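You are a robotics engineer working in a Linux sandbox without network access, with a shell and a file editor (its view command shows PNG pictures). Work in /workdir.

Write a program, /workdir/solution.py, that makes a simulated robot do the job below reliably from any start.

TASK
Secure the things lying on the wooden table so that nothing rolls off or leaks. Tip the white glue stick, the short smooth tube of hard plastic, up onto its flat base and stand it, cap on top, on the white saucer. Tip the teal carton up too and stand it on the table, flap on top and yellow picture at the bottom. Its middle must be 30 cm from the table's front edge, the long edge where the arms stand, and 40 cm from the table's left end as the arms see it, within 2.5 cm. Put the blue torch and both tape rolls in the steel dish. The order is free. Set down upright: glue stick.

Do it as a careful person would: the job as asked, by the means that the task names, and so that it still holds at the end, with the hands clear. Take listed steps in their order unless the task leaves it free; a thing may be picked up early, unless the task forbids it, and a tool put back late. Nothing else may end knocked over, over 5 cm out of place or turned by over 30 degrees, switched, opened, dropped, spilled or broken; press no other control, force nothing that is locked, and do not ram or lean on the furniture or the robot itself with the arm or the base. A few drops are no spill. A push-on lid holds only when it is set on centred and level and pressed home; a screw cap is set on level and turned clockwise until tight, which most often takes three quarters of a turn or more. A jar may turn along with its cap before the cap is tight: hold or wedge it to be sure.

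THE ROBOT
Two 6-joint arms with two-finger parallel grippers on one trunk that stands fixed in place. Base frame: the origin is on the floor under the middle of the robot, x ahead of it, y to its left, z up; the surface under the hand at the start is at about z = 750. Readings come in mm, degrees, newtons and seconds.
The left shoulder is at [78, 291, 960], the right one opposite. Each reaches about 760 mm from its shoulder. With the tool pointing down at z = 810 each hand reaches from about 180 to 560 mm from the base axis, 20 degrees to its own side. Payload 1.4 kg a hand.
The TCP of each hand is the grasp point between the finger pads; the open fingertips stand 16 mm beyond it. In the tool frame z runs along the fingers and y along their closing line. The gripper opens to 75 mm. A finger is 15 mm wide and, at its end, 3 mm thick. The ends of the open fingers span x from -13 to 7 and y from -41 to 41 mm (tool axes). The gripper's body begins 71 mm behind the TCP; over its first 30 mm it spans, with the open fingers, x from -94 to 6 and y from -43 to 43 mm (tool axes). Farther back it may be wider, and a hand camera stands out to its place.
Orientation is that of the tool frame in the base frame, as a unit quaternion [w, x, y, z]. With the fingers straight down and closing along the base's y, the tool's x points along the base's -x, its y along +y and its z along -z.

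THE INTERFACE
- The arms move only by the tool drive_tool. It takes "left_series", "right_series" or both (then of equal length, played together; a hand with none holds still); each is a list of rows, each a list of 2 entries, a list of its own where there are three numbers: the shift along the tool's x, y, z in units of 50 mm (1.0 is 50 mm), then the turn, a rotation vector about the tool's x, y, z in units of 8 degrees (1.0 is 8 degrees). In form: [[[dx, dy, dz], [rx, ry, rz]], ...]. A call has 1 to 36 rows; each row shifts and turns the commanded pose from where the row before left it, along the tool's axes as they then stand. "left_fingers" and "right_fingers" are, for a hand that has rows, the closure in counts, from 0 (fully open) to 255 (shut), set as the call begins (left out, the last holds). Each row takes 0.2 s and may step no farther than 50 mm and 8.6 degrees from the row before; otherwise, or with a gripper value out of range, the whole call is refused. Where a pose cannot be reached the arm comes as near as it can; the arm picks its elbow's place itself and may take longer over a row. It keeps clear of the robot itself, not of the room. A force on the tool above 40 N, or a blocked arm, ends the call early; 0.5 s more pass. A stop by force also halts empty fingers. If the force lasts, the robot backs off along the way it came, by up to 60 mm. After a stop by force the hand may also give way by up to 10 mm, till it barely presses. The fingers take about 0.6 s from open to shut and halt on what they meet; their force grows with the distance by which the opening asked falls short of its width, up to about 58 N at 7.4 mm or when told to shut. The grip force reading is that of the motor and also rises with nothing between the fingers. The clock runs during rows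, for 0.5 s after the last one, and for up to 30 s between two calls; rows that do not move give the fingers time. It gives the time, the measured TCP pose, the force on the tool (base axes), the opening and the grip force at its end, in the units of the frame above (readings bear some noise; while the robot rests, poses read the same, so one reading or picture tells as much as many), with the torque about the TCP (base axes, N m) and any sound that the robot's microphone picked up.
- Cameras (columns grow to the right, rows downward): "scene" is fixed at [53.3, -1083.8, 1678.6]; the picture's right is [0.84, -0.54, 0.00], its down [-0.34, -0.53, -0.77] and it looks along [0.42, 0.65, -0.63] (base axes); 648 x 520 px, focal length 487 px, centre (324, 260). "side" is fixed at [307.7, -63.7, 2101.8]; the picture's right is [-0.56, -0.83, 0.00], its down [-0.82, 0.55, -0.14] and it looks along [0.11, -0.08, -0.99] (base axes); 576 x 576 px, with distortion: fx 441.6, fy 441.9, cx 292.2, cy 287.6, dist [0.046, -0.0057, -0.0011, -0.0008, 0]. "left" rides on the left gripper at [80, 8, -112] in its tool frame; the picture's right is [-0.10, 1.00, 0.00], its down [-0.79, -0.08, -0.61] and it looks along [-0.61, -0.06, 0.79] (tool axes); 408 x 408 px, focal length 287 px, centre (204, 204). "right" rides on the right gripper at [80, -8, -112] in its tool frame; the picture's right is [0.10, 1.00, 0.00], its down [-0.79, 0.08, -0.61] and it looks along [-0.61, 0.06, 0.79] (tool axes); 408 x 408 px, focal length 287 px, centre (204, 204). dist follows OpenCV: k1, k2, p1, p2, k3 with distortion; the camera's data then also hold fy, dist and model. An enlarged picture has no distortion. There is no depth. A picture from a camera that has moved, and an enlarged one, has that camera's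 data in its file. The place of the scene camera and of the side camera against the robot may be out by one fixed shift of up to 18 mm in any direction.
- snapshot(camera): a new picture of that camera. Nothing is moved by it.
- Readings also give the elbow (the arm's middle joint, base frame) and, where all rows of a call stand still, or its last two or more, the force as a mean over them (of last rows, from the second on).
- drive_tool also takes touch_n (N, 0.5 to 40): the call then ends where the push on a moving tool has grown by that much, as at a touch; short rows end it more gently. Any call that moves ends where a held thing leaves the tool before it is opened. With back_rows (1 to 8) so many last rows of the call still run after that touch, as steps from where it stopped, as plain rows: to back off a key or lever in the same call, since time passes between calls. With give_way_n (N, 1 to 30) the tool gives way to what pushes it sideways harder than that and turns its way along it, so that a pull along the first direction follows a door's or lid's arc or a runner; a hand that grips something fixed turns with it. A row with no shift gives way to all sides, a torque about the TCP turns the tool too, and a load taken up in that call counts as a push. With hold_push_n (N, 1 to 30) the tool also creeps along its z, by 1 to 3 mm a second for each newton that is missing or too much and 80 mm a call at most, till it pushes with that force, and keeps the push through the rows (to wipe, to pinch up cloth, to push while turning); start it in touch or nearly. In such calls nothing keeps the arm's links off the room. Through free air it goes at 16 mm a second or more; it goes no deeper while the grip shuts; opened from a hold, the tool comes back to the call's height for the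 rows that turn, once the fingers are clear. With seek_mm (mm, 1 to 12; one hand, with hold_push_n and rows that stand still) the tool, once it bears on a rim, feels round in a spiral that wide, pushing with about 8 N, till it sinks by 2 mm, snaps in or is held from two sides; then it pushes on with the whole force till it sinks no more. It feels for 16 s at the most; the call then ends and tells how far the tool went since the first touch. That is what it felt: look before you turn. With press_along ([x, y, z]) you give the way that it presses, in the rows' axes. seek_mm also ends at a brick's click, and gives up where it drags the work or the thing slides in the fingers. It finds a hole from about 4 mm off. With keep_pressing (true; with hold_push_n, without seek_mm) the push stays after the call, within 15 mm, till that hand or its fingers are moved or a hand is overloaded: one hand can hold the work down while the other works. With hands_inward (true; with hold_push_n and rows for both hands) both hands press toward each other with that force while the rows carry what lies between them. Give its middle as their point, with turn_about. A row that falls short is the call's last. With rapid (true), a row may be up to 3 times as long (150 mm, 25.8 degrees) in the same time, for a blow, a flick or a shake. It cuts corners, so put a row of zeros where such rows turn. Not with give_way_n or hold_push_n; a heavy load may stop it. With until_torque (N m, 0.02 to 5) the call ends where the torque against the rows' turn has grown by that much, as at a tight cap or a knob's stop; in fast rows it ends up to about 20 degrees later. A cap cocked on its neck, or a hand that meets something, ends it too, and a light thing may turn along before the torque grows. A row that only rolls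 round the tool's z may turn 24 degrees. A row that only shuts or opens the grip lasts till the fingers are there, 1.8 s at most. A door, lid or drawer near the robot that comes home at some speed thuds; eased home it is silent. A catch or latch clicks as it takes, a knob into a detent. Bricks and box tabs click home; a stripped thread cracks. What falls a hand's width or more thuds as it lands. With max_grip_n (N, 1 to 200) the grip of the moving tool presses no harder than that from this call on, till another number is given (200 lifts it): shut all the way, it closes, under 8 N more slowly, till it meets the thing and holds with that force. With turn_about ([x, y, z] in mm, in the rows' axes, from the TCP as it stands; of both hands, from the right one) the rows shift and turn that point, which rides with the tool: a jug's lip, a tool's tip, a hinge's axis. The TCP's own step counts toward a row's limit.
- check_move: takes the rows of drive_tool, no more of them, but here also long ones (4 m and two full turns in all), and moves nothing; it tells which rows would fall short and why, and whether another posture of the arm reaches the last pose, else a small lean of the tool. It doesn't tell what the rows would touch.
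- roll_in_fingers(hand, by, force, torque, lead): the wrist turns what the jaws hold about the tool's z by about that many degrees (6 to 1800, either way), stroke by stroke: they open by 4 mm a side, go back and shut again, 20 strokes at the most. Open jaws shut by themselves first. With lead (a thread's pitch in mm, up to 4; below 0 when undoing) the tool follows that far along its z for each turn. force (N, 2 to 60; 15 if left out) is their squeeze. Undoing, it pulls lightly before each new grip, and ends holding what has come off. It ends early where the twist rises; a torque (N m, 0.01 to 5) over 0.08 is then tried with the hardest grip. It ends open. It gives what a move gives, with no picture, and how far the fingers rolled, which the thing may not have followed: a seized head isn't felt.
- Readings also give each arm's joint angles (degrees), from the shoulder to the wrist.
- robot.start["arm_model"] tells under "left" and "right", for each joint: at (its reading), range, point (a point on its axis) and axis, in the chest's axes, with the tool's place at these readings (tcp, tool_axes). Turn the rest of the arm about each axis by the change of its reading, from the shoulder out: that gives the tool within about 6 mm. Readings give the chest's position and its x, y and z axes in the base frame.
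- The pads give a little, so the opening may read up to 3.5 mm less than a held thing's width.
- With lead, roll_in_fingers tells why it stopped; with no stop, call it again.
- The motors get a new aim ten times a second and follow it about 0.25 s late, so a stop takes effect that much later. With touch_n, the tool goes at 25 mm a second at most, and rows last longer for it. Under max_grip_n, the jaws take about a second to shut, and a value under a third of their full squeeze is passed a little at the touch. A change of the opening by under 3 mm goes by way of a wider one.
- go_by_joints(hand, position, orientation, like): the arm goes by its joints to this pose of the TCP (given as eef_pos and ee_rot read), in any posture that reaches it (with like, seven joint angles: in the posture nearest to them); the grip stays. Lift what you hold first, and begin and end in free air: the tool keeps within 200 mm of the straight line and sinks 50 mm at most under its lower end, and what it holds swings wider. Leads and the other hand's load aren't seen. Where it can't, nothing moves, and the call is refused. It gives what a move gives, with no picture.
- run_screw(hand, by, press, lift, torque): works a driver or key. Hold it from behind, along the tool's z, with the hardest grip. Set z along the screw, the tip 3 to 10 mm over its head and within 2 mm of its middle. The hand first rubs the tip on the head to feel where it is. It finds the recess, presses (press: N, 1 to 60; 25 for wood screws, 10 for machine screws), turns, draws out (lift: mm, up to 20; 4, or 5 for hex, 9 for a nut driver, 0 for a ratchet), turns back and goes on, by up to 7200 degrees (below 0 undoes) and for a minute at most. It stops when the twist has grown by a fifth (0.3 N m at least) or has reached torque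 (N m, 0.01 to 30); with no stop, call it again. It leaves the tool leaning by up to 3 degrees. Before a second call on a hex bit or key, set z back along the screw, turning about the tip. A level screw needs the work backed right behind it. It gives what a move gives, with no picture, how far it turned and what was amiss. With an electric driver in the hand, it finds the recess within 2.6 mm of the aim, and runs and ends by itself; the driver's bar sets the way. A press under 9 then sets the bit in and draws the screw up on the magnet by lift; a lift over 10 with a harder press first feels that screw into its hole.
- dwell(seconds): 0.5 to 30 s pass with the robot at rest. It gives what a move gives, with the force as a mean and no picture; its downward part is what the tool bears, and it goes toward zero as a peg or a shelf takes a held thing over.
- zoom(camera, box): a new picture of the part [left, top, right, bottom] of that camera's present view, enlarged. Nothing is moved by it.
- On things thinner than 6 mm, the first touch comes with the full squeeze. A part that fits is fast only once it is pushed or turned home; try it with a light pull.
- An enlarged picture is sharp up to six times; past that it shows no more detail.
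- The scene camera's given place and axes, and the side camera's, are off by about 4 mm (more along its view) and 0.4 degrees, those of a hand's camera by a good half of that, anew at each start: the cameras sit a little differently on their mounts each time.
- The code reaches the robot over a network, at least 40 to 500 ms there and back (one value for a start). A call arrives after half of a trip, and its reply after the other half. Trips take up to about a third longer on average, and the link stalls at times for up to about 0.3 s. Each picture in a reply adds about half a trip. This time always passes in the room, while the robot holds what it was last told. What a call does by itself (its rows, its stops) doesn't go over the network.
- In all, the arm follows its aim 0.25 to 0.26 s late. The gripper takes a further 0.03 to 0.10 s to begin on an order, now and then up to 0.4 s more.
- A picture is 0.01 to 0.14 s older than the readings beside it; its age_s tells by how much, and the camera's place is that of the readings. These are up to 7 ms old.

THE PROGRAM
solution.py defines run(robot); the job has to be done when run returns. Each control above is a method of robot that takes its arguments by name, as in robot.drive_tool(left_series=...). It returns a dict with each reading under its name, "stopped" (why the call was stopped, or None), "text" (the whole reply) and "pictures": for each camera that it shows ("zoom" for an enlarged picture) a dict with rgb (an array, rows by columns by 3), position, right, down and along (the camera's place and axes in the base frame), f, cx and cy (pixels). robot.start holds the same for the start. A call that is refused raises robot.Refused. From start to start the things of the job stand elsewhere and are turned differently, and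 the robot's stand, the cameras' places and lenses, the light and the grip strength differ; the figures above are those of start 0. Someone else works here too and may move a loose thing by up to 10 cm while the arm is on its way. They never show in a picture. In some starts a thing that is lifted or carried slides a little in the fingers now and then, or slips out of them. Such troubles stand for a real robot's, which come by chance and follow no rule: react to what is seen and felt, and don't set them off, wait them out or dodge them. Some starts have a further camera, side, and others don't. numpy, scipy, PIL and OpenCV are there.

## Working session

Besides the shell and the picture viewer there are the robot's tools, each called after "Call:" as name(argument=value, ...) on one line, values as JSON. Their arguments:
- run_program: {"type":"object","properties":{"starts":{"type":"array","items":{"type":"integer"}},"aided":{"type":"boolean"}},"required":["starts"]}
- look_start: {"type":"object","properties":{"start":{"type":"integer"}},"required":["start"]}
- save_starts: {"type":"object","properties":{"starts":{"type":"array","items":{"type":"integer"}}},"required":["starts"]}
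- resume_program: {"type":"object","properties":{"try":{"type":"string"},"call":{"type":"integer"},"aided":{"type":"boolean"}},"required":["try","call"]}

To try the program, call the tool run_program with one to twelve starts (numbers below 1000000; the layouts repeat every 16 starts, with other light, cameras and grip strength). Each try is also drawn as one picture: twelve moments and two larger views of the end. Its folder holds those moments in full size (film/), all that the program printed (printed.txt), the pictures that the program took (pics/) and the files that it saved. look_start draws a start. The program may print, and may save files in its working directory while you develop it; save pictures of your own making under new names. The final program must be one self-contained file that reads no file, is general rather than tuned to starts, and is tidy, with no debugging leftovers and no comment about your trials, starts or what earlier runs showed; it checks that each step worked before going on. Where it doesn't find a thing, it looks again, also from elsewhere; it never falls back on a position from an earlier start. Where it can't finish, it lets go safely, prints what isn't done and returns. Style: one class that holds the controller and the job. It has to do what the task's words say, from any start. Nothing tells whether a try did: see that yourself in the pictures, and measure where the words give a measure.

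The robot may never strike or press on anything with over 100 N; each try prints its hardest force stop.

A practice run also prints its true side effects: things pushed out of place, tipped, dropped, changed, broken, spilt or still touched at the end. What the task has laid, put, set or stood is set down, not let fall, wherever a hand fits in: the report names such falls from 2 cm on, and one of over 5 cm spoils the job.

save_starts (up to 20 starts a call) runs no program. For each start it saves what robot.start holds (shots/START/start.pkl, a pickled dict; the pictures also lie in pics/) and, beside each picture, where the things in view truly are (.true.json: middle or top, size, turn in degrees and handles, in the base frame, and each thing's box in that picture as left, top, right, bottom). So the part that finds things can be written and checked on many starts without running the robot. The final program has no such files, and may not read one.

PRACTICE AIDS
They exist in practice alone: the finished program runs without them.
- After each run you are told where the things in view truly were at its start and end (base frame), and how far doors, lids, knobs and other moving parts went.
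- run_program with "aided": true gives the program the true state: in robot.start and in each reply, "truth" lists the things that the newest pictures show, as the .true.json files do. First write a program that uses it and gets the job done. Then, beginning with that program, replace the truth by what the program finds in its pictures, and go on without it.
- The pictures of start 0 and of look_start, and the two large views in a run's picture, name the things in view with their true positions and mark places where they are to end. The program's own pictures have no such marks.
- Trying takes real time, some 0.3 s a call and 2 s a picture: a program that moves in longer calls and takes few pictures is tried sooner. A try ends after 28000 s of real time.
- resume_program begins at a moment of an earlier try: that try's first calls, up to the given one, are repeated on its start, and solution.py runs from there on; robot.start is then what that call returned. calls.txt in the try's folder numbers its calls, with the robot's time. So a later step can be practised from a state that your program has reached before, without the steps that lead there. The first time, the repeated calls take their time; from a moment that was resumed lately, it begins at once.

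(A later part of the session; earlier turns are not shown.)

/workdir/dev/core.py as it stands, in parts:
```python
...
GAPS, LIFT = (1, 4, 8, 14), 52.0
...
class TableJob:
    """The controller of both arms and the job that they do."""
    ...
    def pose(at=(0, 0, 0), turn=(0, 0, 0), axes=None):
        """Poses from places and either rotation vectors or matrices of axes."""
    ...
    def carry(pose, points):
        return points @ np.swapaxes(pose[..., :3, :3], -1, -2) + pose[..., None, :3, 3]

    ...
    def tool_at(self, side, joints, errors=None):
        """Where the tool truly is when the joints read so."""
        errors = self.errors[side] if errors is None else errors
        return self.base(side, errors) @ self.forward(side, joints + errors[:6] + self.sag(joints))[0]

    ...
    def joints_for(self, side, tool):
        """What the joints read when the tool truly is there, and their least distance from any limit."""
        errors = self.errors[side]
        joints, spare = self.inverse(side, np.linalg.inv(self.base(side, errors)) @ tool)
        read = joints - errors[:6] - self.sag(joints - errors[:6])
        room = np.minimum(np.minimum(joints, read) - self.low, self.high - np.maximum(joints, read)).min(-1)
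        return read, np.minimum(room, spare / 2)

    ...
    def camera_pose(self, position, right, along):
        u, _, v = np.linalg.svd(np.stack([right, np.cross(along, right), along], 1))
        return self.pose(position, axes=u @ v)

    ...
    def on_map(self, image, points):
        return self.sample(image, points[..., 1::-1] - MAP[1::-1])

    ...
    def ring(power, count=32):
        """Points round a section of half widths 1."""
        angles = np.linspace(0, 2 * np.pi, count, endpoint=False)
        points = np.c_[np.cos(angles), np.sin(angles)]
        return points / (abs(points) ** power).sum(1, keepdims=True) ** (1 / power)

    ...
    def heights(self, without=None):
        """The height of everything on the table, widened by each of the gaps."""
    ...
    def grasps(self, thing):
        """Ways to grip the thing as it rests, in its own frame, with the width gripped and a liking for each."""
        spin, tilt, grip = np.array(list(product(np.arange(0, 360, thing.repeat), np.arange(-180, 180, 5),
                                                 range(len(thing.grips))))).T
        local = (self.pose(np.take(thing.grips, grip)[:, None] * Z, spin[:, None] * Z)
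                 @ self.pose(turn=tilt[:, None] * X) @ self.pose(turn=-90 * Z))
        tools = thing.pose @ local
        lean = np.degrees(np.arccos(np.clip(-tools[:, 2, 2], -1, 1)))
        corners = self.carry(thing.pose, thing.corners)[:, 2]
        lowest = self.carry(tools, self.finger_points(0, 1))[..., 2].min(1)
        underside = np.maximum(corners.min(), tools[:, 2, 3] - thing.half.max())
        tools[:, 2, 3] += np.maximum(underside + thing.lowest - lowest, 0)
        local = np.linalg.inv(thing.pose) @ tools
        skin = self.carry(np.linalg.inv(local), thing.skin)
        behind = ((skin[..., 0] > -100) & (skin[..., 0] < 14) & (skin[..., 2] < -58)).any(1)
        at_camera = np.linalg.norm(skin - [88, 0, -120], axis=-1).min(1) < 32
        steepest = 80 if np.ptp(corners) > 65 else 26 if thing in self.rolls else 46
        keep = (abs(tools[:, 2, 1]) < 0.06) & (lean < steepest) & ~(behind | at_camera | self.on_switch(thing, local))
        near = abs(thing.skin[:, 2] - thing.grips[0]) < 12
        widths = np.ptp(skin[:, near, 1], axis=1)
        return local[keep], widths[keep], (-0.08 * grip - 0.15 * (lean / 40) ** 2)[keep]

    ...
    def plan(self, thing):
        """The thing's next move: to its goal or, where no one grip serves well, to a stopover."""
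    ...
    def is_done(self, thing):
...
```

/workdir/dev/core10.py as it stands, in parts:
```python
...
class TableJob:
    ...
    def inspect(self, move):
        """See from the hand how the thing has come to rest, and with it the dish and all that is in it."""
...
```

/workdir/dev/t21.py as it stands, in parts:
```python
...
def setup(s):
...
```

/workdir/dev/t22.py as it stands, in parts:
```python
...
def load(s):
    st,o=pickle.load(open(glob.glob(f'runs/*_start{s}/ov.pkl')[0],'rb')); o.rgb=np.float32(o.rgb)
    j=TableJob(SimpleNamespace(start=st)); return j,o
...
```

Call:
run_program(starts=[160,162,174,164,163,172], aided=true)

```text
start 160: the program ran to its end; ended at 321 s after 140 calls; force stops 0; side effects: none; picture: runs/041_start160/film.png
truly, at the start (base frame, mm): glue stick middle [314.0, 118.0, 760.0], turned -90.0 degrees; saucer top [577.0, 160.0, 755.0], turned 32.0 degrees; cough syrup carton middle [400.0, 1.0, 771.0], turned 0.0 degrees; table top top [715.0, -250.0, 750.0], turned -90.0 degrees; pocket torch middle [366.0, 213.0, 767.0], turned -145.0 degrees; dressing dish top [368.0, -242.0, 754.0], turned -78.0 degrees; plaster tape roll middle [282.0, -17.0, 762.0], turned -157.0 degrees; plaster tape roll middle [263.0, -93.0, 762.0], turned 74.0 degrees; torch switch middle [364.0, 212.0, 784.0], slid to 0.0 (shut 0.0, open 8.0); glue stick cap middle [282.0, 118.0, 760.0], turned -90.0 degrees; carton flap middle [400.0, 73.0, 771.0], turned to -0.0 degrees (shut 0.0, open 88.0); steel dressing dish middle [368.0, -242.0, 769.0], turned -78.0 degrees; saucer middle [577.0, 160.0, 759.0], turned 32.0 degrees; long wrapped bandage middle [566.0, -266.0, 762.0]
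truly, at the end (base frame, mm): glue stick middle [314.0, 118.0, 760.0], turned -90.0 degrees; saucer top [577.0, 160.0, 755.0], turned 32.0 degrees; cough syrup carton middle [400.0, 1.0, 771.0], turned 0.0 degrees; table top top [715.0, -250.0, 750.0], turned -90.0 degrees; pocket torch middle [357.0, -240.0, 771.0], turned -81.0 degrees; dressing dish top [368.0, -242.0, 754.0], turned -78.0 degrees; plaster tape roll middle [282.0, -17.0, 762.0], turned -157.0 degrees; plaster tape roll middle [263.0, -93.0, 762.0], turned 74.0 degrees
truly, parts that move: torch switch slides from 0 (shut) to 8 (open) mm: 0 at the start, 0 to 0 on the way, -0 at the end; carton flap turns from 0 (shut) to 88 (open) degrees: -0 at the start, -0 to -0 on the way, -0 at the end; clear case lid turns from 0 (shut) to 95 (open) degrees: -0 at the start, -0 to -0 on the way, -0 at the end; red latch turns from 0 (shut) to 70 (open) degrees: 0 at the start, 0 to 0 on the way, 0 at the end
corner [257.9 358.  750. ] -0.4 sights 12
staging carton 1.0 [455.   7. 815.]
truth [([461.0, 2.0, 792.0], -180.0, 28)]
propped [464.   16.1 790.6] [-0.9, 0.13, 0.42] 0.53 2.0s
propped [464.   16.1 790.6] [-0.9, 0.13, 0.42] 0.53 2.1s
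torch l goal v0.90 lean 43>43 [ 362. -243.  771.]
propped [462.2   4.2 797. ] [-0.89, 0.04, 0.46] 0.72 2.1s
propped [465.   -9.1 792.7] [-0.85, -0.26, 0.45] 0.67 2.0s
Trouble: the torch isn't where it was.
torch l stop v0.81 lean 28>28 [505.  -4. 767.]
propped [464.3  10.8 793.1] [-0.89, 0.14, 0.44] 0.58 2.0s
propped [464.5   4.2 795. ] [-0.88, 0.02, 0.47] 0.8 1.9s
Trouble: the torch isn't where it was.
torch r goal v1.32 lean 17>43 [ 360. -235.  771.]
All is done.

start 162: the program ran to its end; ended at 330 s after 157 calls; force stops 0; side effects: none; picture: runs/041_start162/film.png
truly, at the start (base frame, mm): glue stick middle [314.0, 68.0, 760.0], turned -90.0 degrees; saucer top [581.0, 178.0, 755.0], turned -3.0 degrees; cough syrup carton middle [400.0, -49.0, 771.0], turned 0.0 degrees; table top top [715.0, -300.0, 750.0], turned -90.0 degrees; pocket torch middle [417.0, 159.0, 767.0], turned -150.0 degrees; dressing dish top [430.0, -308.0, 754.0], turned 121.0 degrees; plaster tape roll middle [307.0, -28.0, 762.0], turned 111.0 degrees; plaster tape roll middle [282.0, -185.0, 762.0], turned -153.0 degrees; glue stick cap middle [282.0, 68.0, 760.0], turned -90.0 degrees; torch switch middle [415.0, 158.0, 784.0], slid to 0.0 (shut 0.0, open 8.0); carton flap middle [400.0, 23.0, 771.0], turned to -0.0 degrees (shut 0.0, open 88.0); steel dressing dish middle [430.0, -308.0, 769.0], turned 121.0 degrees; saucer middle [581.0, 178.0, 759.0], turned -3.0 degrees
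truly, at the end (base frame, mm): glue stick middle [314.0, 68.0, 760.0], turned -90.0 degrees; saucer top [581.0, 178.0, 755.0], turned -3.0 degrees; cough syrup carton middle [400.0, -49.0, 771.0], turned 0.0 degrees; table top top [715.0, -300.0, 750.0], turned -90.0 degrees; pocket torch middle [435.0, -303.0, 771.0], turned 121.0 degrees; dressing dish top [424.0, -306.0, 754.0], turned 124.0 degrees; plaster tape roll middle [307.0, -28.0, 762.0], turned 111.0 degrees; plaster tape roll middle [282.0, -185.0, 762.0], turned -153.0 degrees
truly, parts that move: torch switch slides from 0 (shut) to 8 (open) mm: 0 at the start, 0 to 0 on the way, 0 at the end; carton flap turns from 0 (shut) to 88 (open) degrees: -0 at the start, -0 to -0 on the way, -0 at the end; red latch turns from 0 (shut) to 70 (open) degrees: 0 at the start, 0 to 0 on the way, 0 at the end; clear case lid turns from 0 (shut) to 95 (open) degrees: -0 at the start, -0 to -0 on the way, -0 at the end
corner [244.1 295.3 750. ] -0.17 sights 12
staging dish across 0.98 [ 446. -301.  812.]
truth [([450.0, -296.0, 793.0], -148.0, 20)]
propped [ 445.3 -301.9  794.3] [-0.81, -0.5, -0.3] 0.84 1.9s
propped [ 445.6 -302.1  794.8] [-0.81, -0.49, -0.33] 0.81 1.9s
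torch r goal v1.17 lean 18>2 [ 417. -323.  771.]
torch r goal v1.43 lean 13>13 [ 429. -307.  771.]
All is done.

start 174: the program ran to its end; ended at 296 s after 166 calls; force stops 0; side effects: none; picture: runs/041_start174/film.png
truly, at the start (base frame, mm): glue stick middle [364.0, 168.0, 760.0], turned -90.0 degrees; saucer top [621.0, 171.0, 755.0], turned -12.0 degrees; cough syrup carton middle [450.0, 51.0, 771.0], turned 0.0 degrees; table top top [765.0, -200.0, 750.0], turned -90.0 degrees; pocket torch middle [352.0, 333.0, 767.0], turned -22.0 degrees; dressing dish top [386.0, -216.0, 754.0], turned 132.0 degrees; plaster tape roll middle [347.0, 7.0, 762.0], turned -75.0 degrees; plaster tape roll middle [396.0, -65.0, 762.0], turned -105.0 degrees; glue stick cap middle [332.0, 168.0, 760.0], turned -90.0 degrees; torch switch middle [355.0, 332.0, 784.0], slid to 0.0 (shut 0.0, open 8.0); carton flap middle [450.0, 123.0, 771.0], turned to -0.0 degrees (shut 0.0, open 88.0); steel dressing dish middle [386.0, -216.0, 769.0], turned 132.0 degrees; saucer middle [621.0, 171.0, 759.0], turned -12.0 degrees; long wrapped bandage middle [616.0, -216.0, 762.0]
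truly, at the end (base frame, mm): glue stick middle [364.0, 186.0, 760.0], turned -101.0 degrees; saucer top [621.0, 171.0, 755.0], turned -12.0 degrees; cough syrup carton middle [450.0, 51.0, 771.0], turned 0.0 degrees; table top top [765.0, -200.0, 750.0], turned -90.0 degrees; pocket torch middle [397.0, -212.0, 771.0], turned 129.0 degrees; dressing dish top [387.0, -215.0, 754.0], turned 132.0 degrees; plaster tape roll middle [347.0, 7.0, 762.0], turned -75.0 degrees; plaster tape roll middle [396.0, -65.0, 762.0], turned -105.0 degrees
truly, parts that move: torch switch slides from 0 (shut) to 8 (open) mm: 0 at the start, 0 to 0 on the way, -0 at the end; carton flap turns from 0 (shut) to 88 (open) degrees: -0 at the start, -0 to -0 on the way, -0 at the end; red latch turns from 0 (shut) to 70 (open) degrees: 0 at the start, 0 to 0 on the way, 0 at the end; clear case lid turns from 0 (shut) to 95 (open) degrees: -0 at the start, -0 to -0 on the way, -0 at the end
corner [292.4 409.1 750. ] -0.03 sights 11
staging stick 1.2 [335. 164. 793.]
truth [([337.0, 162.0, 779.0], 54.0, 14)]
overview lost ['glue stick']
propped [332.3 169.6 780.8] [0.57, 0.79, 0.24] 0.94 1.9s
propped [332.3 169.6 780.8] [0.57, 0.79, 0.24] 0.94 1.9s
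torch l goal v1.27 lean 26>38 [ 389. -200.  771.]
torch r goal v1.43 lean 13>13 [ 393. -203.  771.]
All is done.

start 164: the program ran to its end; ended at 238 s after 114 calls; force stops 0; side effects: none; picture: runs/041_start164/film.png
truly, at the start (base frame, mm): glue stick middle [313.0, 168.0, 760.0], turned -90.0 degrees; saucer top [533.0, 203.0, 755.0], turned 8.0 degrees; cough syrup carton middle [400.0, 51.0, 771.0], turned 0.0 degrees; table top top [715.0, -200.0, 750.0], turned -90.0 degrees; pocket torch middle [398.0, 359.0, 767.0], turned -27.0 degrees; dressing dish top [411.0, -116.0, 754.0], turned -9.0 degrees; plaster tape roll middle [327.0, 122.0, 762.0], turned 4.0 degrees; plaster tape roll middle [296.0, -14.0, 762.0], turned 3.0 degrees; glue stick cap middle [281.0, 168.0, 760.0], turned -90.0 degrees; torch switch middle [400.0, 358.0, 784.0], slid to 0.0 (shut 0.0, open 8.0); carton flap middle [400.0, 123.0, 771.0], turned to -0.0 degrees (shut 0.0, open 88.0); steel dressing dish middle [411.0, -116.0, 769.0], turned -9.0 degrees; saucer middle [533.0, 203.0, 759.0], turned 8.0 degrees; long wrapped bandage middle [566.0, -216.0, 762.0]
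truly, at the end (base frame, mm): glue stick middle [313.0, 168.0, 760.0], turned -90.0 degrees; saucer top [533.0, 203.0, 755.0], turned 8.0 degrees; cough syrup carton middle [400.0, 51.0, 771.0], turned 0.0 degrees; table top top [715.0, -200.0, 750.0], turned -90.0 degrees; pocket torch middle [408.0, -105.0, 771.0], turned -5.0 degrees; dressing dish top [411.0, -116.0, 754.0], turned -9.0 degrees; plaster tape roll middle [349.0, 121.0, 762.0], turned 6.0 degrees; plaster tape roll middle [296.0, -14.0, 762.0], turned 3.0 degrees
truly, parts that move: torch switch slides from 0 (shut) to 8 (open) mm: 0 at the start, 0 to 0 on the way, -0 at the end; carton flap turns from 0 (shut) to 88 (open) degrees: -0 at the start, -0 to -0 on the way, -0 at the end; clear case lid turns from 0 (shut) to 95 (open) degrees: -0 at the start, -0 to -0 on the way, -0 at the end; red latch turns from 0 (shut) to 70 (open) degrees: 0 at the start, 0 to 0 on the way, 0 at the end
corner [243.5 406.  750. ] 0.04 sights 12
staging roll 1.2 [293. 132. 798.]
truth [([258.0, 113.0, 765.0], -16.0, 4)]
propped [254.3 120.3 766.3] [0.96, -0.27, 0.08] 0.87 2.0s
propped [254.4 120.2 766.3] [0.96, -0.27, 0.08] 0.87 2.0s
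torch r goal v1.45 lean 2>2 [405. -96. 771.]
All is done.

start 163: the program ran to its end; ended at 559 s after 271 calls; force stops 0; side effects: torch was dropped, not set down; pocket torch was let fall 6 cm into its place; picture: runs/041_start163/film.png
truly, at the start (base frame, mm): glue stick middle [363.0, 168.0, 760.0], turned -90.0 degrees; saucer top [587.0, 167.0, 755.0], turned 11.0 degrees; cough syrup carton middle [450.0, 51.0, 771.0], turned 0.0 degrees; table top top [765.0, -200.0, 750.0], turned -90.0 degrees; pocket torch middle [486.0, 326.0, 767.0], turned 107.0 degrees; dressing dish top [380.0, -200.0, 754.0], turned -93.0 degrees; plaster tape roll middle [391.0, 107.0, 762.0], turned -89.0 degrees; plaster tape roll middle [321.0, -36.0, 762.0], turned -115.0 degrees; glue stick cap middle [331.0, 168.0, 760.0], turned -90.0 degrees; steel dressing dish middle [380.0, -200.0, 769.0], turned -93.0 degrees; carton flap middle [450.0, 123.0, 771.0], turned to -0.0 degrees (shut 0.0, open 88.0); torch switch middle [486.0, 328.0, 784.0], slid to 0.0 (shut 0.0, open 8.0); saucer middle [587.0, 167.0, 759.0], turned 11.0 degrees; long wrapped bandage middle [616.0, -216.0, 762.0]
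truly, at the end (base frame, mm): glue stick middle [600.0, 167.0, 791.0], turned 149.0 degrees; saucer top [587.0, 167.0, 755.0], turned 12.0 degrees; cough syrup carton middle [599.0, 0.0, 821.0], turned -141.0 degrees; table top top [765.0, -200.0, 750.0], turned -90.0 degrees; pocket torch middle [545.0, 178.0, 781.0], turned 128.0 degrees; dressing dish top [379.0, -200.0, 754.0], turned -93.0 degrees; plaster tape roll middle [359.0, -170.0, 766.0], turned 98.0 degrees; plaster tape roll middle [355.0, -227.0, 766.0], turned -94.0 degrees
truly, parts that move: carton flap turns from 0 (shut) to 88 (open) degrees: -0 at the start, -0 to -0 on the way, -0 at the end; torch switch slides from 0 (shut) to 8 (open) mm: 0 at the start, 0 to 0 on the way, -0 at the end; red latch turns from 0 (shut) to 70 (open) degrees: 0 at the start, 0 to 0 on the way, 0 at the end; clear case lid turns from 0 (shut) to 95 (open) degrees: -0 at the start, -0 to -0 on the way, -0 at the end; first-aid box lid turns from 0 (shut) to 90 (open) degrees: -0 at the start, -0 to -0 on the way, -0 at the end
corner [288.7 403.7 750. ] -0.14 sights 12
staging dish rim -4.86 [ 453. -213.  812.]
Trouble: the left arm stopped: stopped in row 14 (left hand): the held thing left the tool; the commanded pose is now the measured one.
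propped [537.2 182.6 780.6] [-0.6, 0.79, 0.13] 0.85 2.2s
propped [537.3 182.5 780.6] [-0.6, 0.79, 0.13] 0.85 2.0s
tape  r goal v1.44 lean 0>0 [ 344. -225.  766.]
tape  r goal v1.43 lean 5>5 [ 352. -168.  766.]
carto l stop v0.92 lean 0>0 [418.  13. 771.]
carto l goal v1.40 lean 20>70 [588.   3. 821.]
glue  r goal v-0.81 lean 25>65 [588. 166. 796.]
overview lost ['glue stick']
saucer (array([591., 169., 796.]), array([0., 0., 1.])) 1.01
Not done: torch.

start 172: the program ran to its end; ended at 492 s after 262 calls; force stops 0; side effects: none; picture: runs/041_start172/film.png
truly, at the start (base frame, mm): glue stick middle [314.0, 118.0, 760.0], turned -90.0 degrees; saucer top [554.0, 108.0, 755.0], turned 90.0 degrees; cough syrup carton middle [400.0, 1.0, 771.0], turned 0.0 degrees; table top top [715.0, -250.0, 750.0], turned -90.0 degrees; pocket torch middle [358.0, 212.0, 767.0], turned 14.0 degrees; dressing dish top [384.0, -256.0, 754.0], turned 172.0 degrees; plaster tape roll middle [270.0, 34.0, 762.0], turned 62.0 degrees; plaster tape roll middle [334.0, -8.0, 762.0], turned -9.0 degrees; torch switch middle [361.0, 212.0, 784.0], slid to 0.0 (shut 0.0, open 8.0); glue stick cap middle [282.0, 118.0, 760.0], turned -90.0 degrees; carton flap middle [400.0, 73.0, 771.0], turned to -0.0 degrees (shut 0.0, open 88.0); steel dressing dish middle [384.0, -256.0, 769.0], turned 172.0 degrees; saucer middle [554.0, 108.0, 759.0], turned 90.0 degrees; long wrapped bandage middle [566.0, -266.0, 762.0]
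truly, at the end (base frame, mm): glue stick middle [313.0, 101.0, 760.0], turned -92.0 degrees; saucer top [554.0, 108.0, 755.0], turned 90.0 degrees; cough syrup carton middle [539.0, -48.0, 821.0], turned 170.0 degrees; table top top [715.0, -250.0, 750.0], turned -90.0 degrees; pocket torch middle [390.0, -248.0, 771.0], turned -9.0 degrees; dressing dish top [386.0, -259.0, 754.0], turned 176.0 degrees; plaster tape roll middle [355.0, -279.0, 766.0], turned 54.0 degrees; plaster tape roll middle [405.0, -287.0, 771.0], turned 78.0 degrees
truly, parts that move: torch switch slides from 0 (shut) to 8 (open) mm: 0 at the start, 0 to 2.3 on the way, 2.3 at the end; carton flap turns from 0 (shut) to 88 (open) degrees: -0 at the start, -0 to -0 on the way, -0 at the end; clear case lid turns from 0 (shut) to 95 (open) degrees: -0 at the start, -0 to -0 on the way, -0 at the end; red latch turns from 0 (shut) to 70 (open) degrees: 0 at the start, 0 to 0 on the way, 0 at the end
corner [246.2 349.2 750. ] -0.05 sights 12
propped [398.7 165.3 749.1] [0.99, 0.11, -0.11] 0.41 2.0s
propped [398.7 165.3 749.1] [0.99, 0.11, -0.11] 0.41 1.9s
Trouble: the torch isn't where it was.
Trouble: the torch's switch is in the fingers' way.
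staging saucer 1.2 [543. 104. 791.]
truth [([541.0, 104.0, 783.0], 1.0, 87)]
overview lost ['saucer']
propped [540.5 103.2 782.3] [1.0, 0.01, 0.01] 0.9 1.9s
propped [540.6 103.3 782.3] [1.0, 0.01, 0.01] 0.9 2.1s
tape  r goal v1.40 lean 20>20 [ 408. -284.  766.]
overview lost ['saucer']
tape  r goal v1.44 lean 0>0 [ 348. -279.  766.]
overview lost ['saucer']
carto l goal v1.09 lean 40>50 [537. -51. 821.]
overview lost ['saucer']
torch r goal v0.05 lean 46>47 [ 386. -250.  786.]
All is done.
```

```bash
cd /workdir; cat > dev/t87.py <<'EOF'
import sys; sys.path.insert(0,'dev')
from t21 import *
def drop(j,H,xy,h):
    t=j.torch
    def rest(xy):
        P=j.pose([*xy,0],h*Z)@j.pose(turn=np.arange(56,125,2.)[:,None]*Y)
        sk=j.carry(P,dense); need=np.maximum(j.on_map(H,sk)[...,0],750)-sk[...,2]
        z=need.max(1); k=z.argmin(); p=P[k].copy(); p[2,3]=z[k]; return p
    side=np.array([-np.sin(np.radians(h)),np.cos(np.radians(h))]); p=rest(xy)
    for _ in range(40):
        c=min((rest(p[:2,3]+s*side) for s in(-2,2)),key=lambda q:q[2,3])
        if c[2,3]>p[2,3]-0.35: break
        p=c
    return p
if __name__=='__main__':
    rng=np.random.default_rng(1); out=[]
    for s in range(16):
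        j=setup(s); t=j.torch
        zs=np.linspace(-65,65,66); r=np.interp(zs,[-65,20,35,65],[14,15,18,18]); ring=j.ring(2,16)
        dense=np.vstack([np.c_[ring*rr,np.full(16,z)] for z,rr in zip(zs,r)])
        H=j.heights(t); legs=[]
        for k in range(3):
            m=j.plan(t); legs.append(m); t.pose=m.goal
            if m.final: break
        for n in range(8):
            m=legs[rng.integers(len(legs))]
            a,b=(j.joints_for(m.side,j.pose(LIFT*Z)@p@m.grasp)[0] for p in(m.origin,m.goal))
            p=j.tool_at(m.side,a+(b-a)*rng.uniform(0.05,0.95))@np.linalg.inv(m.grasp)
            h=np.degrees(np.arctan2(p[1,2],p[0,2]))+rng.normal()*12
            q=drop(j,H,p[:2,3]+rng.normal(size=2)*12,h); out.append((s,q))
        print(s,[int(q[2,3]) for _,q in out[-8:]],flush=True)
    pickle.dump(out,open('dev/drops.pkl','wb'))
EOF
time python3 dev/t87.py; grep -n "STOP" -B6 -A14 runs/041_start163/dbg.txt | cut -c1-170 | head -50
```

```text
0 [807, 807, 807, 807, 778, 787, 788, 766]
1 [766, 766, 766, 766, 766, 766, 766, 766]
2 [785, 766, 766, 766, 793, 766, 766, 766]
3 [766, 766, 766, 777, 790, 766, 792, 771]
4 [779, 791, 796, 778, 791, 775, 794, 805]
5 [788, 766, 795, 794, 766, 766, 766, 797]
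6 [766, 766, 806, 766, 806, 766, 766, 766]
7 [766, 766, 766, 782, 766, 766, 800, 806]
8 [806, 766, 766, 794, 766, 766, 794, 802]
9 [808, 792, 787, 766, 792, 766, 766, 766]
10 [766, 783, 766, 766, 766, 766, 766, 766]
11 [791, 789, 794, 766, 788, 766, 766, 766]
12 [776, 766, 795, 792, 766, 766, 783, 792]
13 [766, 777, 766, 766, 783, 766, 766, 766]
14 [766, 766, 789, 799, 794, 766, 766, 766]
15 [776, 783, 782, 782, 779, 766, 766, 766]
22-[50 t=130 cpu=10]   straight [482.1 312.  772.8] miss [-1.  -0.2 -0. ] F [-4.9 -1.2  1.4] w 48.9
23-[50 t=130 cpu=10]   close_in left None
24-[50 t=130 cpu=10]   settle [-1.  -0.2 -1.4] -> [-1.  -0.2 -1.4] [-0.   0.1 -0.1] calls 0 bias [0. 0. 0. 0. 0. 0.]
25-[51 t=133 cpu=10]   fingers 0.0 -> 28.6 25.4
26-[53 t=135 cpu=10]   straight [482.1 312.  826.2] miss [-3.2 -0.2 -4.3] F [-0.3  1.2 -3. ] w 28.6
27-[54 t=137 cpu=10]   settle [-3.2 -0.2 -4.3] -> [-2.1 -0.1 -2.2] [ 0.   0.5 -0.3] calls 1 bias [-0.  -0.2 -0.3  0.1 -0.1 -0.1]
28:[56 t=141 cpu=10]   STOP the left arm stopped: stopped in row 14 (left hand): the held thing left the tool; the commanded pose is now the measured one
29-[56 t=141 cpu=10] RECOVER
30-[57 t=142 cpu=10]   fingers 18.2 -> 18.1 0.1
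31-[58 t=144 cpu=10]   fingers 75.0 -> 74.9 0.1
32-[59 t=149 cpu=10]   travel left [-10.  -5. 100.  80.  90.   0.] miss [-0.4 -0.4  0.  -0.  -0.1 -0.5]
33-[65 t=155 cpu=10]   confirm scene dish [ 369.5 -197.9  750. ] d [-0. -0.] 0.1 0.98
34-[65 t=155 cpu=10]   confirm scene saucer [578.9 166.5 750. ] d [-0.1  0.2] 0.0 0.78
35-[65 t=155 cpu=10]   confirm scene carton [439.5  53.8 771. ] d [ 0.1 -0.1] 0.2 0.94
36-[65 t=155 cpu=11]   search scene torch [527.3 211.8 767. ] 0.74
37-[65 t=155 cpu=11]   confirm scene glue stick [349.3 173.9 760. ] d [0.  0.2] 0.2 0.81
38-[65 t=155 cpu=11]   confirm scene tape roll [310.2 -32.8 762.5] d [-0.  0.] 0.0 0.86
39-[65 t=155 cpu=11]   confirm scene tape roll [381.8 111.  762.5] d [ 0.1 -0. ] 0.0 0.96
40-[65 t=155 cpu=11] overview lost []
41-[67 t=166 cpu=11]   travel left [13.3 26.2 87.4 46.8 95.8 16.1] miss [-0.   0.3 -0.4  0.6 -0.2  0.1]
42-[68 t=166 cpu=11]   learn left True [ 0.1 -0.2  0. ] left [ 0.3 -0.7  0. ]
real	0m8.:00s
user	0m8.976s
sys	0m0.414s
```

```bash
cd /workdir; grep -l "left the tool" runs/*/printed.txt | while read f; do echo "== $f"; cut -c1-150 $f | grep -v corner | head -14; done 2>/dev/null | head -150
```

```text
== runs/011_start20/printed.txt
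torch l goal v1.30 lean 17>17 [419. -99. 771.]
Trouble: the left arm stopped: stopped in row 7 (left hand): the held thing left the tool; the commanded pose is now the measured one.
torch l goal v1.23 lean 32>32 [419. -99. 771.]
tape  r goal v1.34 lean 0>0 [ 386. -130.  769.]
tape  l stop v0.67 lean 0>0 [322.  77. 762.]
tape  r goal v1.22 lean 10>10 [ 439. -141.  769.]
carto l goal v1.38 lean 25>65 [552.   7. 821.]
glue  r goal v1.25 lean 30>60 [540. 206. 796.]
Trouble: the glue stick isn't where it was.
carto l goal v1.21 lean 40>40 [552.   7. 821.]
Trouble: the carton isn't where it was.
overview lost ['saucer']
carto l goal v1.20 lean 30>30 [552.   7. 821.]
Trouble: the carton isn't where it was.
== runs/019_start104/printed.txt
torch l stop v0.86 lean 2>2 [380. 114. 767.]
Trouble: the left arm stopped: stopped in row 6 (left hand): the held thing left the tool; the commanded pose is now the measured one.
torch l stop v0.85 lean 13>13 [380. 114. 767.]
torch r goal v1.36 lean 28>28 [ 413. -318.  771.]
Trouble: the right arm stopped: stopped in row 6 (right hand): the held thing left the tool; the commanded pose is now the measured one.
torch r goal v1.16 lean 43>43 [ 409. -342.  771.]
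tape  r goal v0.72 lean 25>25 [ 455. -309.  776.]
carto r goal v1.28 lean 5>85 [ 550. -106.  821.]
glue  l stop v0.91 lean 0>0 [350.  54. 760.]
glue  r goal v1.36 lean 30>60 [571.  45. 796.]
overview lost ['glue stick']
saucer (array([571.,  48., 796.]), array([0., 0., 1.])) 0.9
tape  r goal v0.46 lean 15>15 [ 391. -305.  770.]
overview lost ['glue stick']
== runs/021_start111/printed.txt
torch l stop v0.74 lean 18>18 [384. -73. 767.]
torch r goal v1.45 lean 2>2 [ 416. -205.  771.]
Trouble: the right arm stopped: stopped in row 6 (right hand): the held thing left the tool; the commanded pose is now the measured one.
torch r goal v1.43 lean 13>13 [ 418. -230.  771.]
Trouble: the right arm stopped: stopped in row 6 (right hand): the held thing left the tool; the commanded pose is now the measured one.
torch r goal v1.16 lean 17>17 [ 416. -205.  771.]
tape  r goal v1.32 lean 15>15 [ 436. -249.  766.]
tape  r goal v1.19 lean 20>20 [ 384. -237.  766.]
carto l goal v0.89 lean 45>45 [549.  -0. 821.]
glue  r goal v0.97 lean 25>65 [558. 184. 796.]
overview lost ['glue stick']
saucer (array([561., 193., 796.]), array([0., 0., 1.])) 0.98
All is done.
== runs/022_start111/printed.txt
768.7 28.8 25.7 None [('pocket', [383.0, -79.0, 767.0], [130.0, 36.0, 36.0]), ('torch ', [382.0, -77.0, 784.0], [0])]
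768.8 28.8 25.7 None [('pocket', [381.0, -81.0, 767.0], [130.0, 36.0, 36.0]), ('torch ', [380.0, -79.0, 784.0], [0])]
770.3 28.8 25.9 None [('pocket', [378.0, -83.0, 768.0], [130.0, 36.0, 36.0]), ('torch ', [377.0, -81.0, 785.0], [0])]
775.1 28.8 25.6 None [('pocket', [377.0, -84.0, 773.0], [130.0, 36.0, 36.0]), ('torch ', [376.0, -81.0, 790.0], [0])]
781.1 28.8 25.5 None [('pocket', [377.0, -84.0, 778.0], [130.0, 36.0, 36.0]), ('torch ', [376.0, -81.0, 796.0], [0])]
787.2 29.3 0.0 None [('pocket', [379.0, -84.0, 767.0], [130.0, 36.0, 36.0]), ('torch ', [377.0, -82.0, 784.0], [0])]
795.8 11.6 0.1 None [('pocket', [380.0, -85.0, 767.0], [130.0, 36.0, 36.0]), ('torch ', [379.0, -83.0, 784.0], [0])]
796.8 0.2 0.2 stopped in row 1 (right hand): the held thing left the tool; the commanded pose is now the measured one [('pocket', [380.0, -85.0, 767.0
797.0 0.2 0.1 None [('pocket', [380.0, -85.0, 767.0], [130.0, 36.0, 36.0]), ('torch ', [379.0, -83.0, 784.0], [0])]
801.3 0.2 0.0 None [('pocket', [380.0, -85.0, 767.0], [130.0, 36.0, 36.0]), ('torch ', [379.0, -83.0, 784.0], [0])]
807.9 0.2 0.1 None [('pocket', [380.0, -85.0, 767.0], [130.0, 36.0, 36.0]), ('torch ', [379.0, -83.0, 784.0], [0])]
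814.2 0.2 0.5 None [('pocket', [380.0, -85.0, 767.0], [130.0, 36.0, 36.0]), ('torch ', [379.0, -83.0, 784.0], [0])]
== runs/024_start533333/printed.txt
Trouble: the right arm stopped: stopped in row 7 (right hand): the held thing left the tool; the commanded pose is now the measured one.
Not done: tape roll, tape roll.
== runs/030_start151/printed.txt
torch l stop v0.60 lean 37>37 [ 483. -127.  767.]
Trouble: the torch isn't where it was.
torch l stop v0.60 lean 37>37 [ 483. -127.  767.]
torch r goal v1.23 lean 2>2 [ 458. -268.  771.]
Trouble: the right arm stopped: stopped in row 6 (right hand): the held thing left the tool; the commanded pose is now the measured one.
torch r goal v1.13 lean 32>32 [ 458. -260.  771.]
tape  r goal v1.19 lean 25>25 [ 500. -278.  766.]
tape  r goal v0.92 lean 25>25 [ 486. -226.  766.]
carto r stop v0.86 lean 25>25 [482. -37. 771.]
carto l goal v1.40 lean 20>70 [652. -46. 821.]
glue  l goal v0.76 lean 40>50 [627. 129. 796.]
overview lost ['glue stick']
saucer (array([636., 123., 796.]), array([0., 0., 1.])) 0.91
All is done.
== runs/030_start156/printed.txt
torch r goal v0.87 lean 37>37 [ 389. -240.  773.]
Trouble: the torch isn't where it was.
torch l stop v0.64 lean 28>28 [500. -36. 767.]
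torch r goal v1.36 lean 12>12 [ 388. -242.  771.]
Trouble: the right arm stopped: stopped in row 14 (right hand): the held thing left the tool; the commanded pose is now the measured one.
torch r goal v1.45 lean 2>2 [ 384. -241.  771.]
tape  r goal v1.29 lean 20>20 [ 404. -279.  766.]
tape  r goal v0.86 lean 15>15 [ 356. -275.  766.]
carto l goal v1.09 lean 40>50 [541. -46. 821.]
glue  r goal v0.84 lean 25>65 [557. 114. 796.]
overview lost ['glue stick']
saucer (array([560., 123., 796.]), array([0., 0., 1.])) 0.8
All is done.
== runs/037_start471236/printed.txt
Trouble: the left arm stopped: stopped in row 16 (left hand): the held thing left the tool; the commanded pose is now the measured one.
Trouble: the torch isn't where it was.
Trouble: the torch isn't where it was.
Trouble: the torch isn't where it was.
Trouble: the torch isn't where it was.
Trouble: the torch isn't where it was.
Trouble: the torch isn't where it was.
Trouble: the torch isn't where it was.
Trouble: the torch isn't where it was.
Trouble: the torch isn't where it was.
Trouble: the torch isn't where it was.
Trouble: the torch isn't where it was.
Not done: torch.
== runs/037_start967813/printed.txt
Trouble: the left arm stopped: stopped in row 6 (left hand): the held thing left the tool; the commanded pose is now the measured one.
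Trouble: the right arm stopped: stopped in row 3 (right hand): the held thing left the tool; the commanded pose is now the measured one.
All is done.
== runs/041_start163/printed.txt
staging dish rim -4.86 [ 453. -213.  812.]
Trouble: the left arm stopped: stopped in row 14 (left hand): the held thing left the tool; the commanded pose is now the measured one.
propped [537.2 182.6 780.6] [-0.6, 0.79, 0.13] 0.85 2.2s
propped [537.3 182.5 780.6] [-0.6, 0.79, 0.13] 0.85 2.0s
tape  r goal v1.44 lean 0>0 [ 344. -225.  766.]
tape  r goal v1.43 lean 5>5 [ 352. -168.  766.]
carto l stop v0.92 lean 0>0 [418.  13. 771.]
carto l goal v1.40 lean 20>70 [588.   3. 821.]
glue  r goal v-0.81 lean 25>65 [588. 166. 796.]
overview lost ['glue stick']
saucer (array([591., 169., 796.]), array([0., 0., 1.])) 1.01
Not done: torch.
```

```bash
cd /workdir; cat > dev/t88.py <<'EOF'
import sys; sys.path.insert(0,'dev')
from t21 import *
D=pickle.load(open('dev/drops.pkl','rb')); rolled=int(sys.argv[1]); bad=0;low=0
for n,(s,q) in enumerate(D):
    j=setup(s); j.torch.pose=q; j.torch.rolled=bool(rolled)
    if j.is_done(j.torch): continue
    m=j.plan(j.torch)
    if m is None or m.value<0.15:
        near=sorted((np.linalg.norm((t.pose-q)[:2,3]),t.name) for t in j.things if t is not j.torch)[0]
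        bad+=m is None; low+=m is not None
        print(n,s,q[:3,3],round(q[2,2],2),near[1],int(near[0]),m and (round(m.value,2),m.final),flush=True)
print('none',bad,'low',low,'of',len(D))
EOF
(time python3 dev/t88.py 0 > /tmp/o0.txt) 2>&1 | grep real & python3 dev/t88.py 1 > /tmp/o1.txt; wait; cat /tmp/o0.txt; echo; cat /tmp/o1.txt
```

```text
real	1m3.567s
14 1 [ 414. -134.  767.] 0.03 dish 80 None
17 2 [ 491. -263.  767.] 0.03 dish 75 None
19 2 [ 487. -253.  767.] 0.03 dish 79 None
24 3 [507.   8. 767.] 0.03 carton 71 None
26 3 [517. 133. 767.] 0.03 saucer 78 (np.float64(0.05), True)
29 3 [513. 119. 767.] 0.03 saucer 88 (np.float64(-0.24), False)
31 3 [512. 145. 772.] 0.1 saucer 78 None
41 5 [ 436. -214.  767.] 0.03 dish 84 None
44 5 [448.  76. 767.] 0.03 carton 88 None
48 6 [438. 173. 767.] 0.03 glue stick 78 (np.float64(0.07), False)
50 6 [449. 114. 807.] 0.0 carton 62 (np.float64(0.11), False)
52 6 [450. 109. 807.] 0.0 carton 57 (np.float64(0.13), False)
56 7 [ 504. -104.  767.] 0.03 carton 105 None
57 7 [519. -90. 767.] 0.03 carton 92 None
61 7 [ 479. -164.  767.] 0.03 dish 100 None
65 8 [ 422. -236.  767.] 0.03 dish 85 None
68 8 [ 415. -249.  767.] 0.03 dish 72 None
82 10 [ 398. -247.  767.] 0.03 dish 83 None
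95 11 [ 501. -103.  767.] 0.03 dish 111 None
107 13 [ 461. -162.  767.] 0.03 dish 88 None
124 15 [551. 141. 780.] -0.1 saucer 34 (np.float64(-0.01), False)
none 15 low 6 of 128

14 1 [ 414. -134.  767.] 0.03 dish 80 None
16 2 [486.  26. 785.] 0.34 carton 114 None
17 2 [ 491. -263.  767.] 0.03 dish 75 None
19 2 [ 487. -253.  767.] 0.03 dish 79 None
20 2 [459.  18. 794.] 0.47 carton 89 None
24 3 [507.   8. 767.] 0.03 carton 71 None
26 3 [517. 133. 767.] 0.03 saucer 78 (np.float64(-0.37), False)
27 3 [516. 200. 777.] -0.14 saucer 78 (np.float64(0.13), True)
29 3 [513. 119. 767.] 0.03 saucer 88 (np.float64(-0.29), False)
31 3 [512. 145. 772.] 0.1 saucer 78 None
32 4 [467. 240. 779.] 0.24 saucer 76 None
34 4 [446. -53. 796.] 0.53 dish 71 None
35 4 [484. 146. 778.] 0.21 saucer 75 None
41 5 [ 436. -214.  767.] 0.03 dish 84 None
44 5 [448.  76. 767.] 0.03 carton 88 None
48 6 [438. 173. 767.] 0.03 glue stick 78 (np.float64(-0.12), False)
50 6 [449. 114. 807.] 0.0 carton 62 (np.float64(0.11), False)
52 6 [450. 109. 807.] 0.0 carton 57 (np.float64(0.13), False)
56 7 [ 504. -104.  767.] 0.03 carton 105 None
57 7 [519. -90. 767.] 0.03 carton 92 None
61 7 [ 479. -164.  767.] 0.03 dish 100 None
65 8 [ 422. -236.  767.] 0.03 dish 85 None
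68 8 [ 415. -249.  767.] 0.03 dish 72 None
70 8 [451. -15. 795.] 0.5 carton 61 (np.float64(0.12), True)
82 10 [ 398. -247.  767.] 0.03 dish 83 None
89 11 [ 442. -159.  789.] 0.34 dish 33 (np.float64(0.09), True)
93 11 [537. -35. 767.] 0.03 carton 122 (np.float64(0.06), False)
95 11 [ 501. -103.  767.] 0.03 dish 111 None
104 13 [512.  85. 767.] 0.03 saucer 103 (np.float64(0.09), True)
105 13 [464. 253. 777.] 0.21 saucer 81 None
107 13 [ 461. -162.  767.] 0.03 dish 88 None
123 15 [511. 207. 783.] 0.07 saucer 51 (np.float64(0.08), False)
124 15 [551. 141. 780.] -0.1 saucer 34 (np.float64(-0.05), False)
none 21 low 12 of 128
```

```bash
cd /workdir; cat > dev/t89.py <<'EOF'
import sys; sys.path.insert(0,'dev')
from t21 import *
import inspect,textwrap,core
D=pickle.load(open('dev/drops.pkl','rb')); rolled=int(sys.argv[1])
cases=[int(l.split()[0]) for l in open(f'/tmp/o{rolled}.txt') if l.strip().endswith('None')]
src=textwrap.dedent(inspect.getsource(TableJob.grasps)).replace("tools[:, 2, 3] - thing.half.max())","tools[:, 2, 3] - 15)")
ns=dict(vars(core)); exec(src,ns)
j=setup(3); q=j.camera_pose([545,178,781],np.cross(np.cross(Z,[-0.6,0.79,0.13]),[-0.6,0.79,0.13]),np.array([-0.6,0.79,0.13])); D.append((3,q)); cases.append(len(D)-1)
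for n in cases:
    s,q=D[n]; out=[]
    for var in 'UABC':
        j=setup(s); j.torch.pose=q; j.torch.rolled=bool(rolled); j.grasps=ns['grasps'].__get__(j)
        if var!='U': j.openings=lambda w,d=False:w+8
        if var=='B': j.torch.grips=(-40,-54)
        if var=='C': j.torch.grips=(45,56); j.torch.rolled=False
        m=j.plan(j.torch); out.append('  -  ' if m is None else '%5.2f'%(m.value+0.6*(not m.final)))
    near=sorted((np.linalg.norm((t.pose-q)[:2,3]),t.name) for t in j.things if t is not j.torch)[0]
    j=setup(s); j.torch.pose=q; c=j.plan(j.carton) if near[1]=='carton' else 0
    print(n,s,q[:3,3],near[1],int(near[0]),*out,c and round(c.value,2),flush=True)
EOF
python3 dev/t89.py 0 > /tmp/p0.txt 2>&1 & python3 dev/t89.py 1 > /tmp/p1.txt 2>&1; wait; cat /tmp/p0.txt; echo; cat /tmp/p1.txt
```

```text
14 1 [ 414. -134.  767.] dish 80   -    0.18  0.61   -   0
17 2 [ 491. -263.  767.] dish 75   -     -    0.09   -   0
19 2 [ 487. -253.  767.] dish 79   -     -     -    0.53 0
24 3 [507.   8. 767.] carton 71   -    0.53  0.79   -   None
31 3 [512. 145. 772.] saucer 78   -    0.57  0.13  0.16 0
41 5 [ 436. -214.  767.] dish 84   -     -     -   -0.05 0
44 5 [448.  76. 767.] carton 88   -     -    1.06  1.06 0.9
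56 7 [ 504. -104.  767.] carton 105   -    0.26  0.56  1.08 0.86
57 7 [519. -90. 767.] carton 92   -     -     -    0.48 0.86
61 7 [ 479. -164.  767.] dish 100   -     -    1.25   -   0
65 8 [ 422. -236.  767.] dish 85   -     -     -    0.62 0
68 8 [ 415. -249.  767.] dish 72   -     -     -     -   0
82 10 [ 398. -247.  767.] dish 83   -     -     -    0.44 0
95 11 [ 501. -103.  767.] dish 111   -     -     -    0.45 0
107 13 [ 461. -162.  767.] dish 88   -     -    0.48  0.08 0
128 3 [545. 178. 781.] saucer 43  0.37  0.58  0.19  0.44 0

14 1 [ 414. -134.  767.] dish 80   -    0.18  0.61   -   0
16 2 [486.  26. 785.] carton 114   -     -    1.26  1.14 0.9
17 2 [ 491. -263.  767.] dish 75   -     -    0.09   -   0
19 2 [ 487. -253.  767.] dish 79   -     -     -    0.53 0
20 2 [459.  18. 794.] carton 89   -     -    1.30  1.30 0.87
24 3 [507.   8. 767.] carton 71   -    0.50  0.79   -   None
31 3 [512. 145. 772.] saucer 78   -    0.61  0.13  0.16 0
32 4 [467. 240. 779.] saucer 76   -     -    1.24  0.32 0
34 4 [446. -53. 796.] dish 71   -     -     -    0.23 0
35 4 [484. 146. 778.] saucer 75   -     -    1.25  0.33 0
41 5 [ 436. -214.  767.] dish 84   -     -     -   -0.05 0
44 5 [448.  76. 767.] carton 88   -     -    1.05  1.06 0.9
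56 7 [ 504. -104.  767.] carton 105   -    0.09  0.56  1.08 0.86
57 7 [519. -90. 767.] carton 92   -     -     -    0.48 0.86
61 7 [ 479. -164.  767.] dish 100   -     -    1.25   -   0
65 8 [ 422. -236.  767.] dish 85   -     -     -    0.62 0
68 8 [ 415. -249.  767.] dish 72   -     -     -     -   0
82 10 [ 398. -247.  767.] dish 83   -     -     -    0.44 0
95 11 [ 501. -103.  767.] dish 111   -     -     -    0.45 0
105 13 [464. 253. 777.] saucer 81   -     -    0.75  0.71 0
107 13 [ 461. -162.  767.] dish 88   -     -    0.48  0.08 0
128 3 [545. 178. 781.] saucer 43  0.31  0.51  0.19  0.44 0
```

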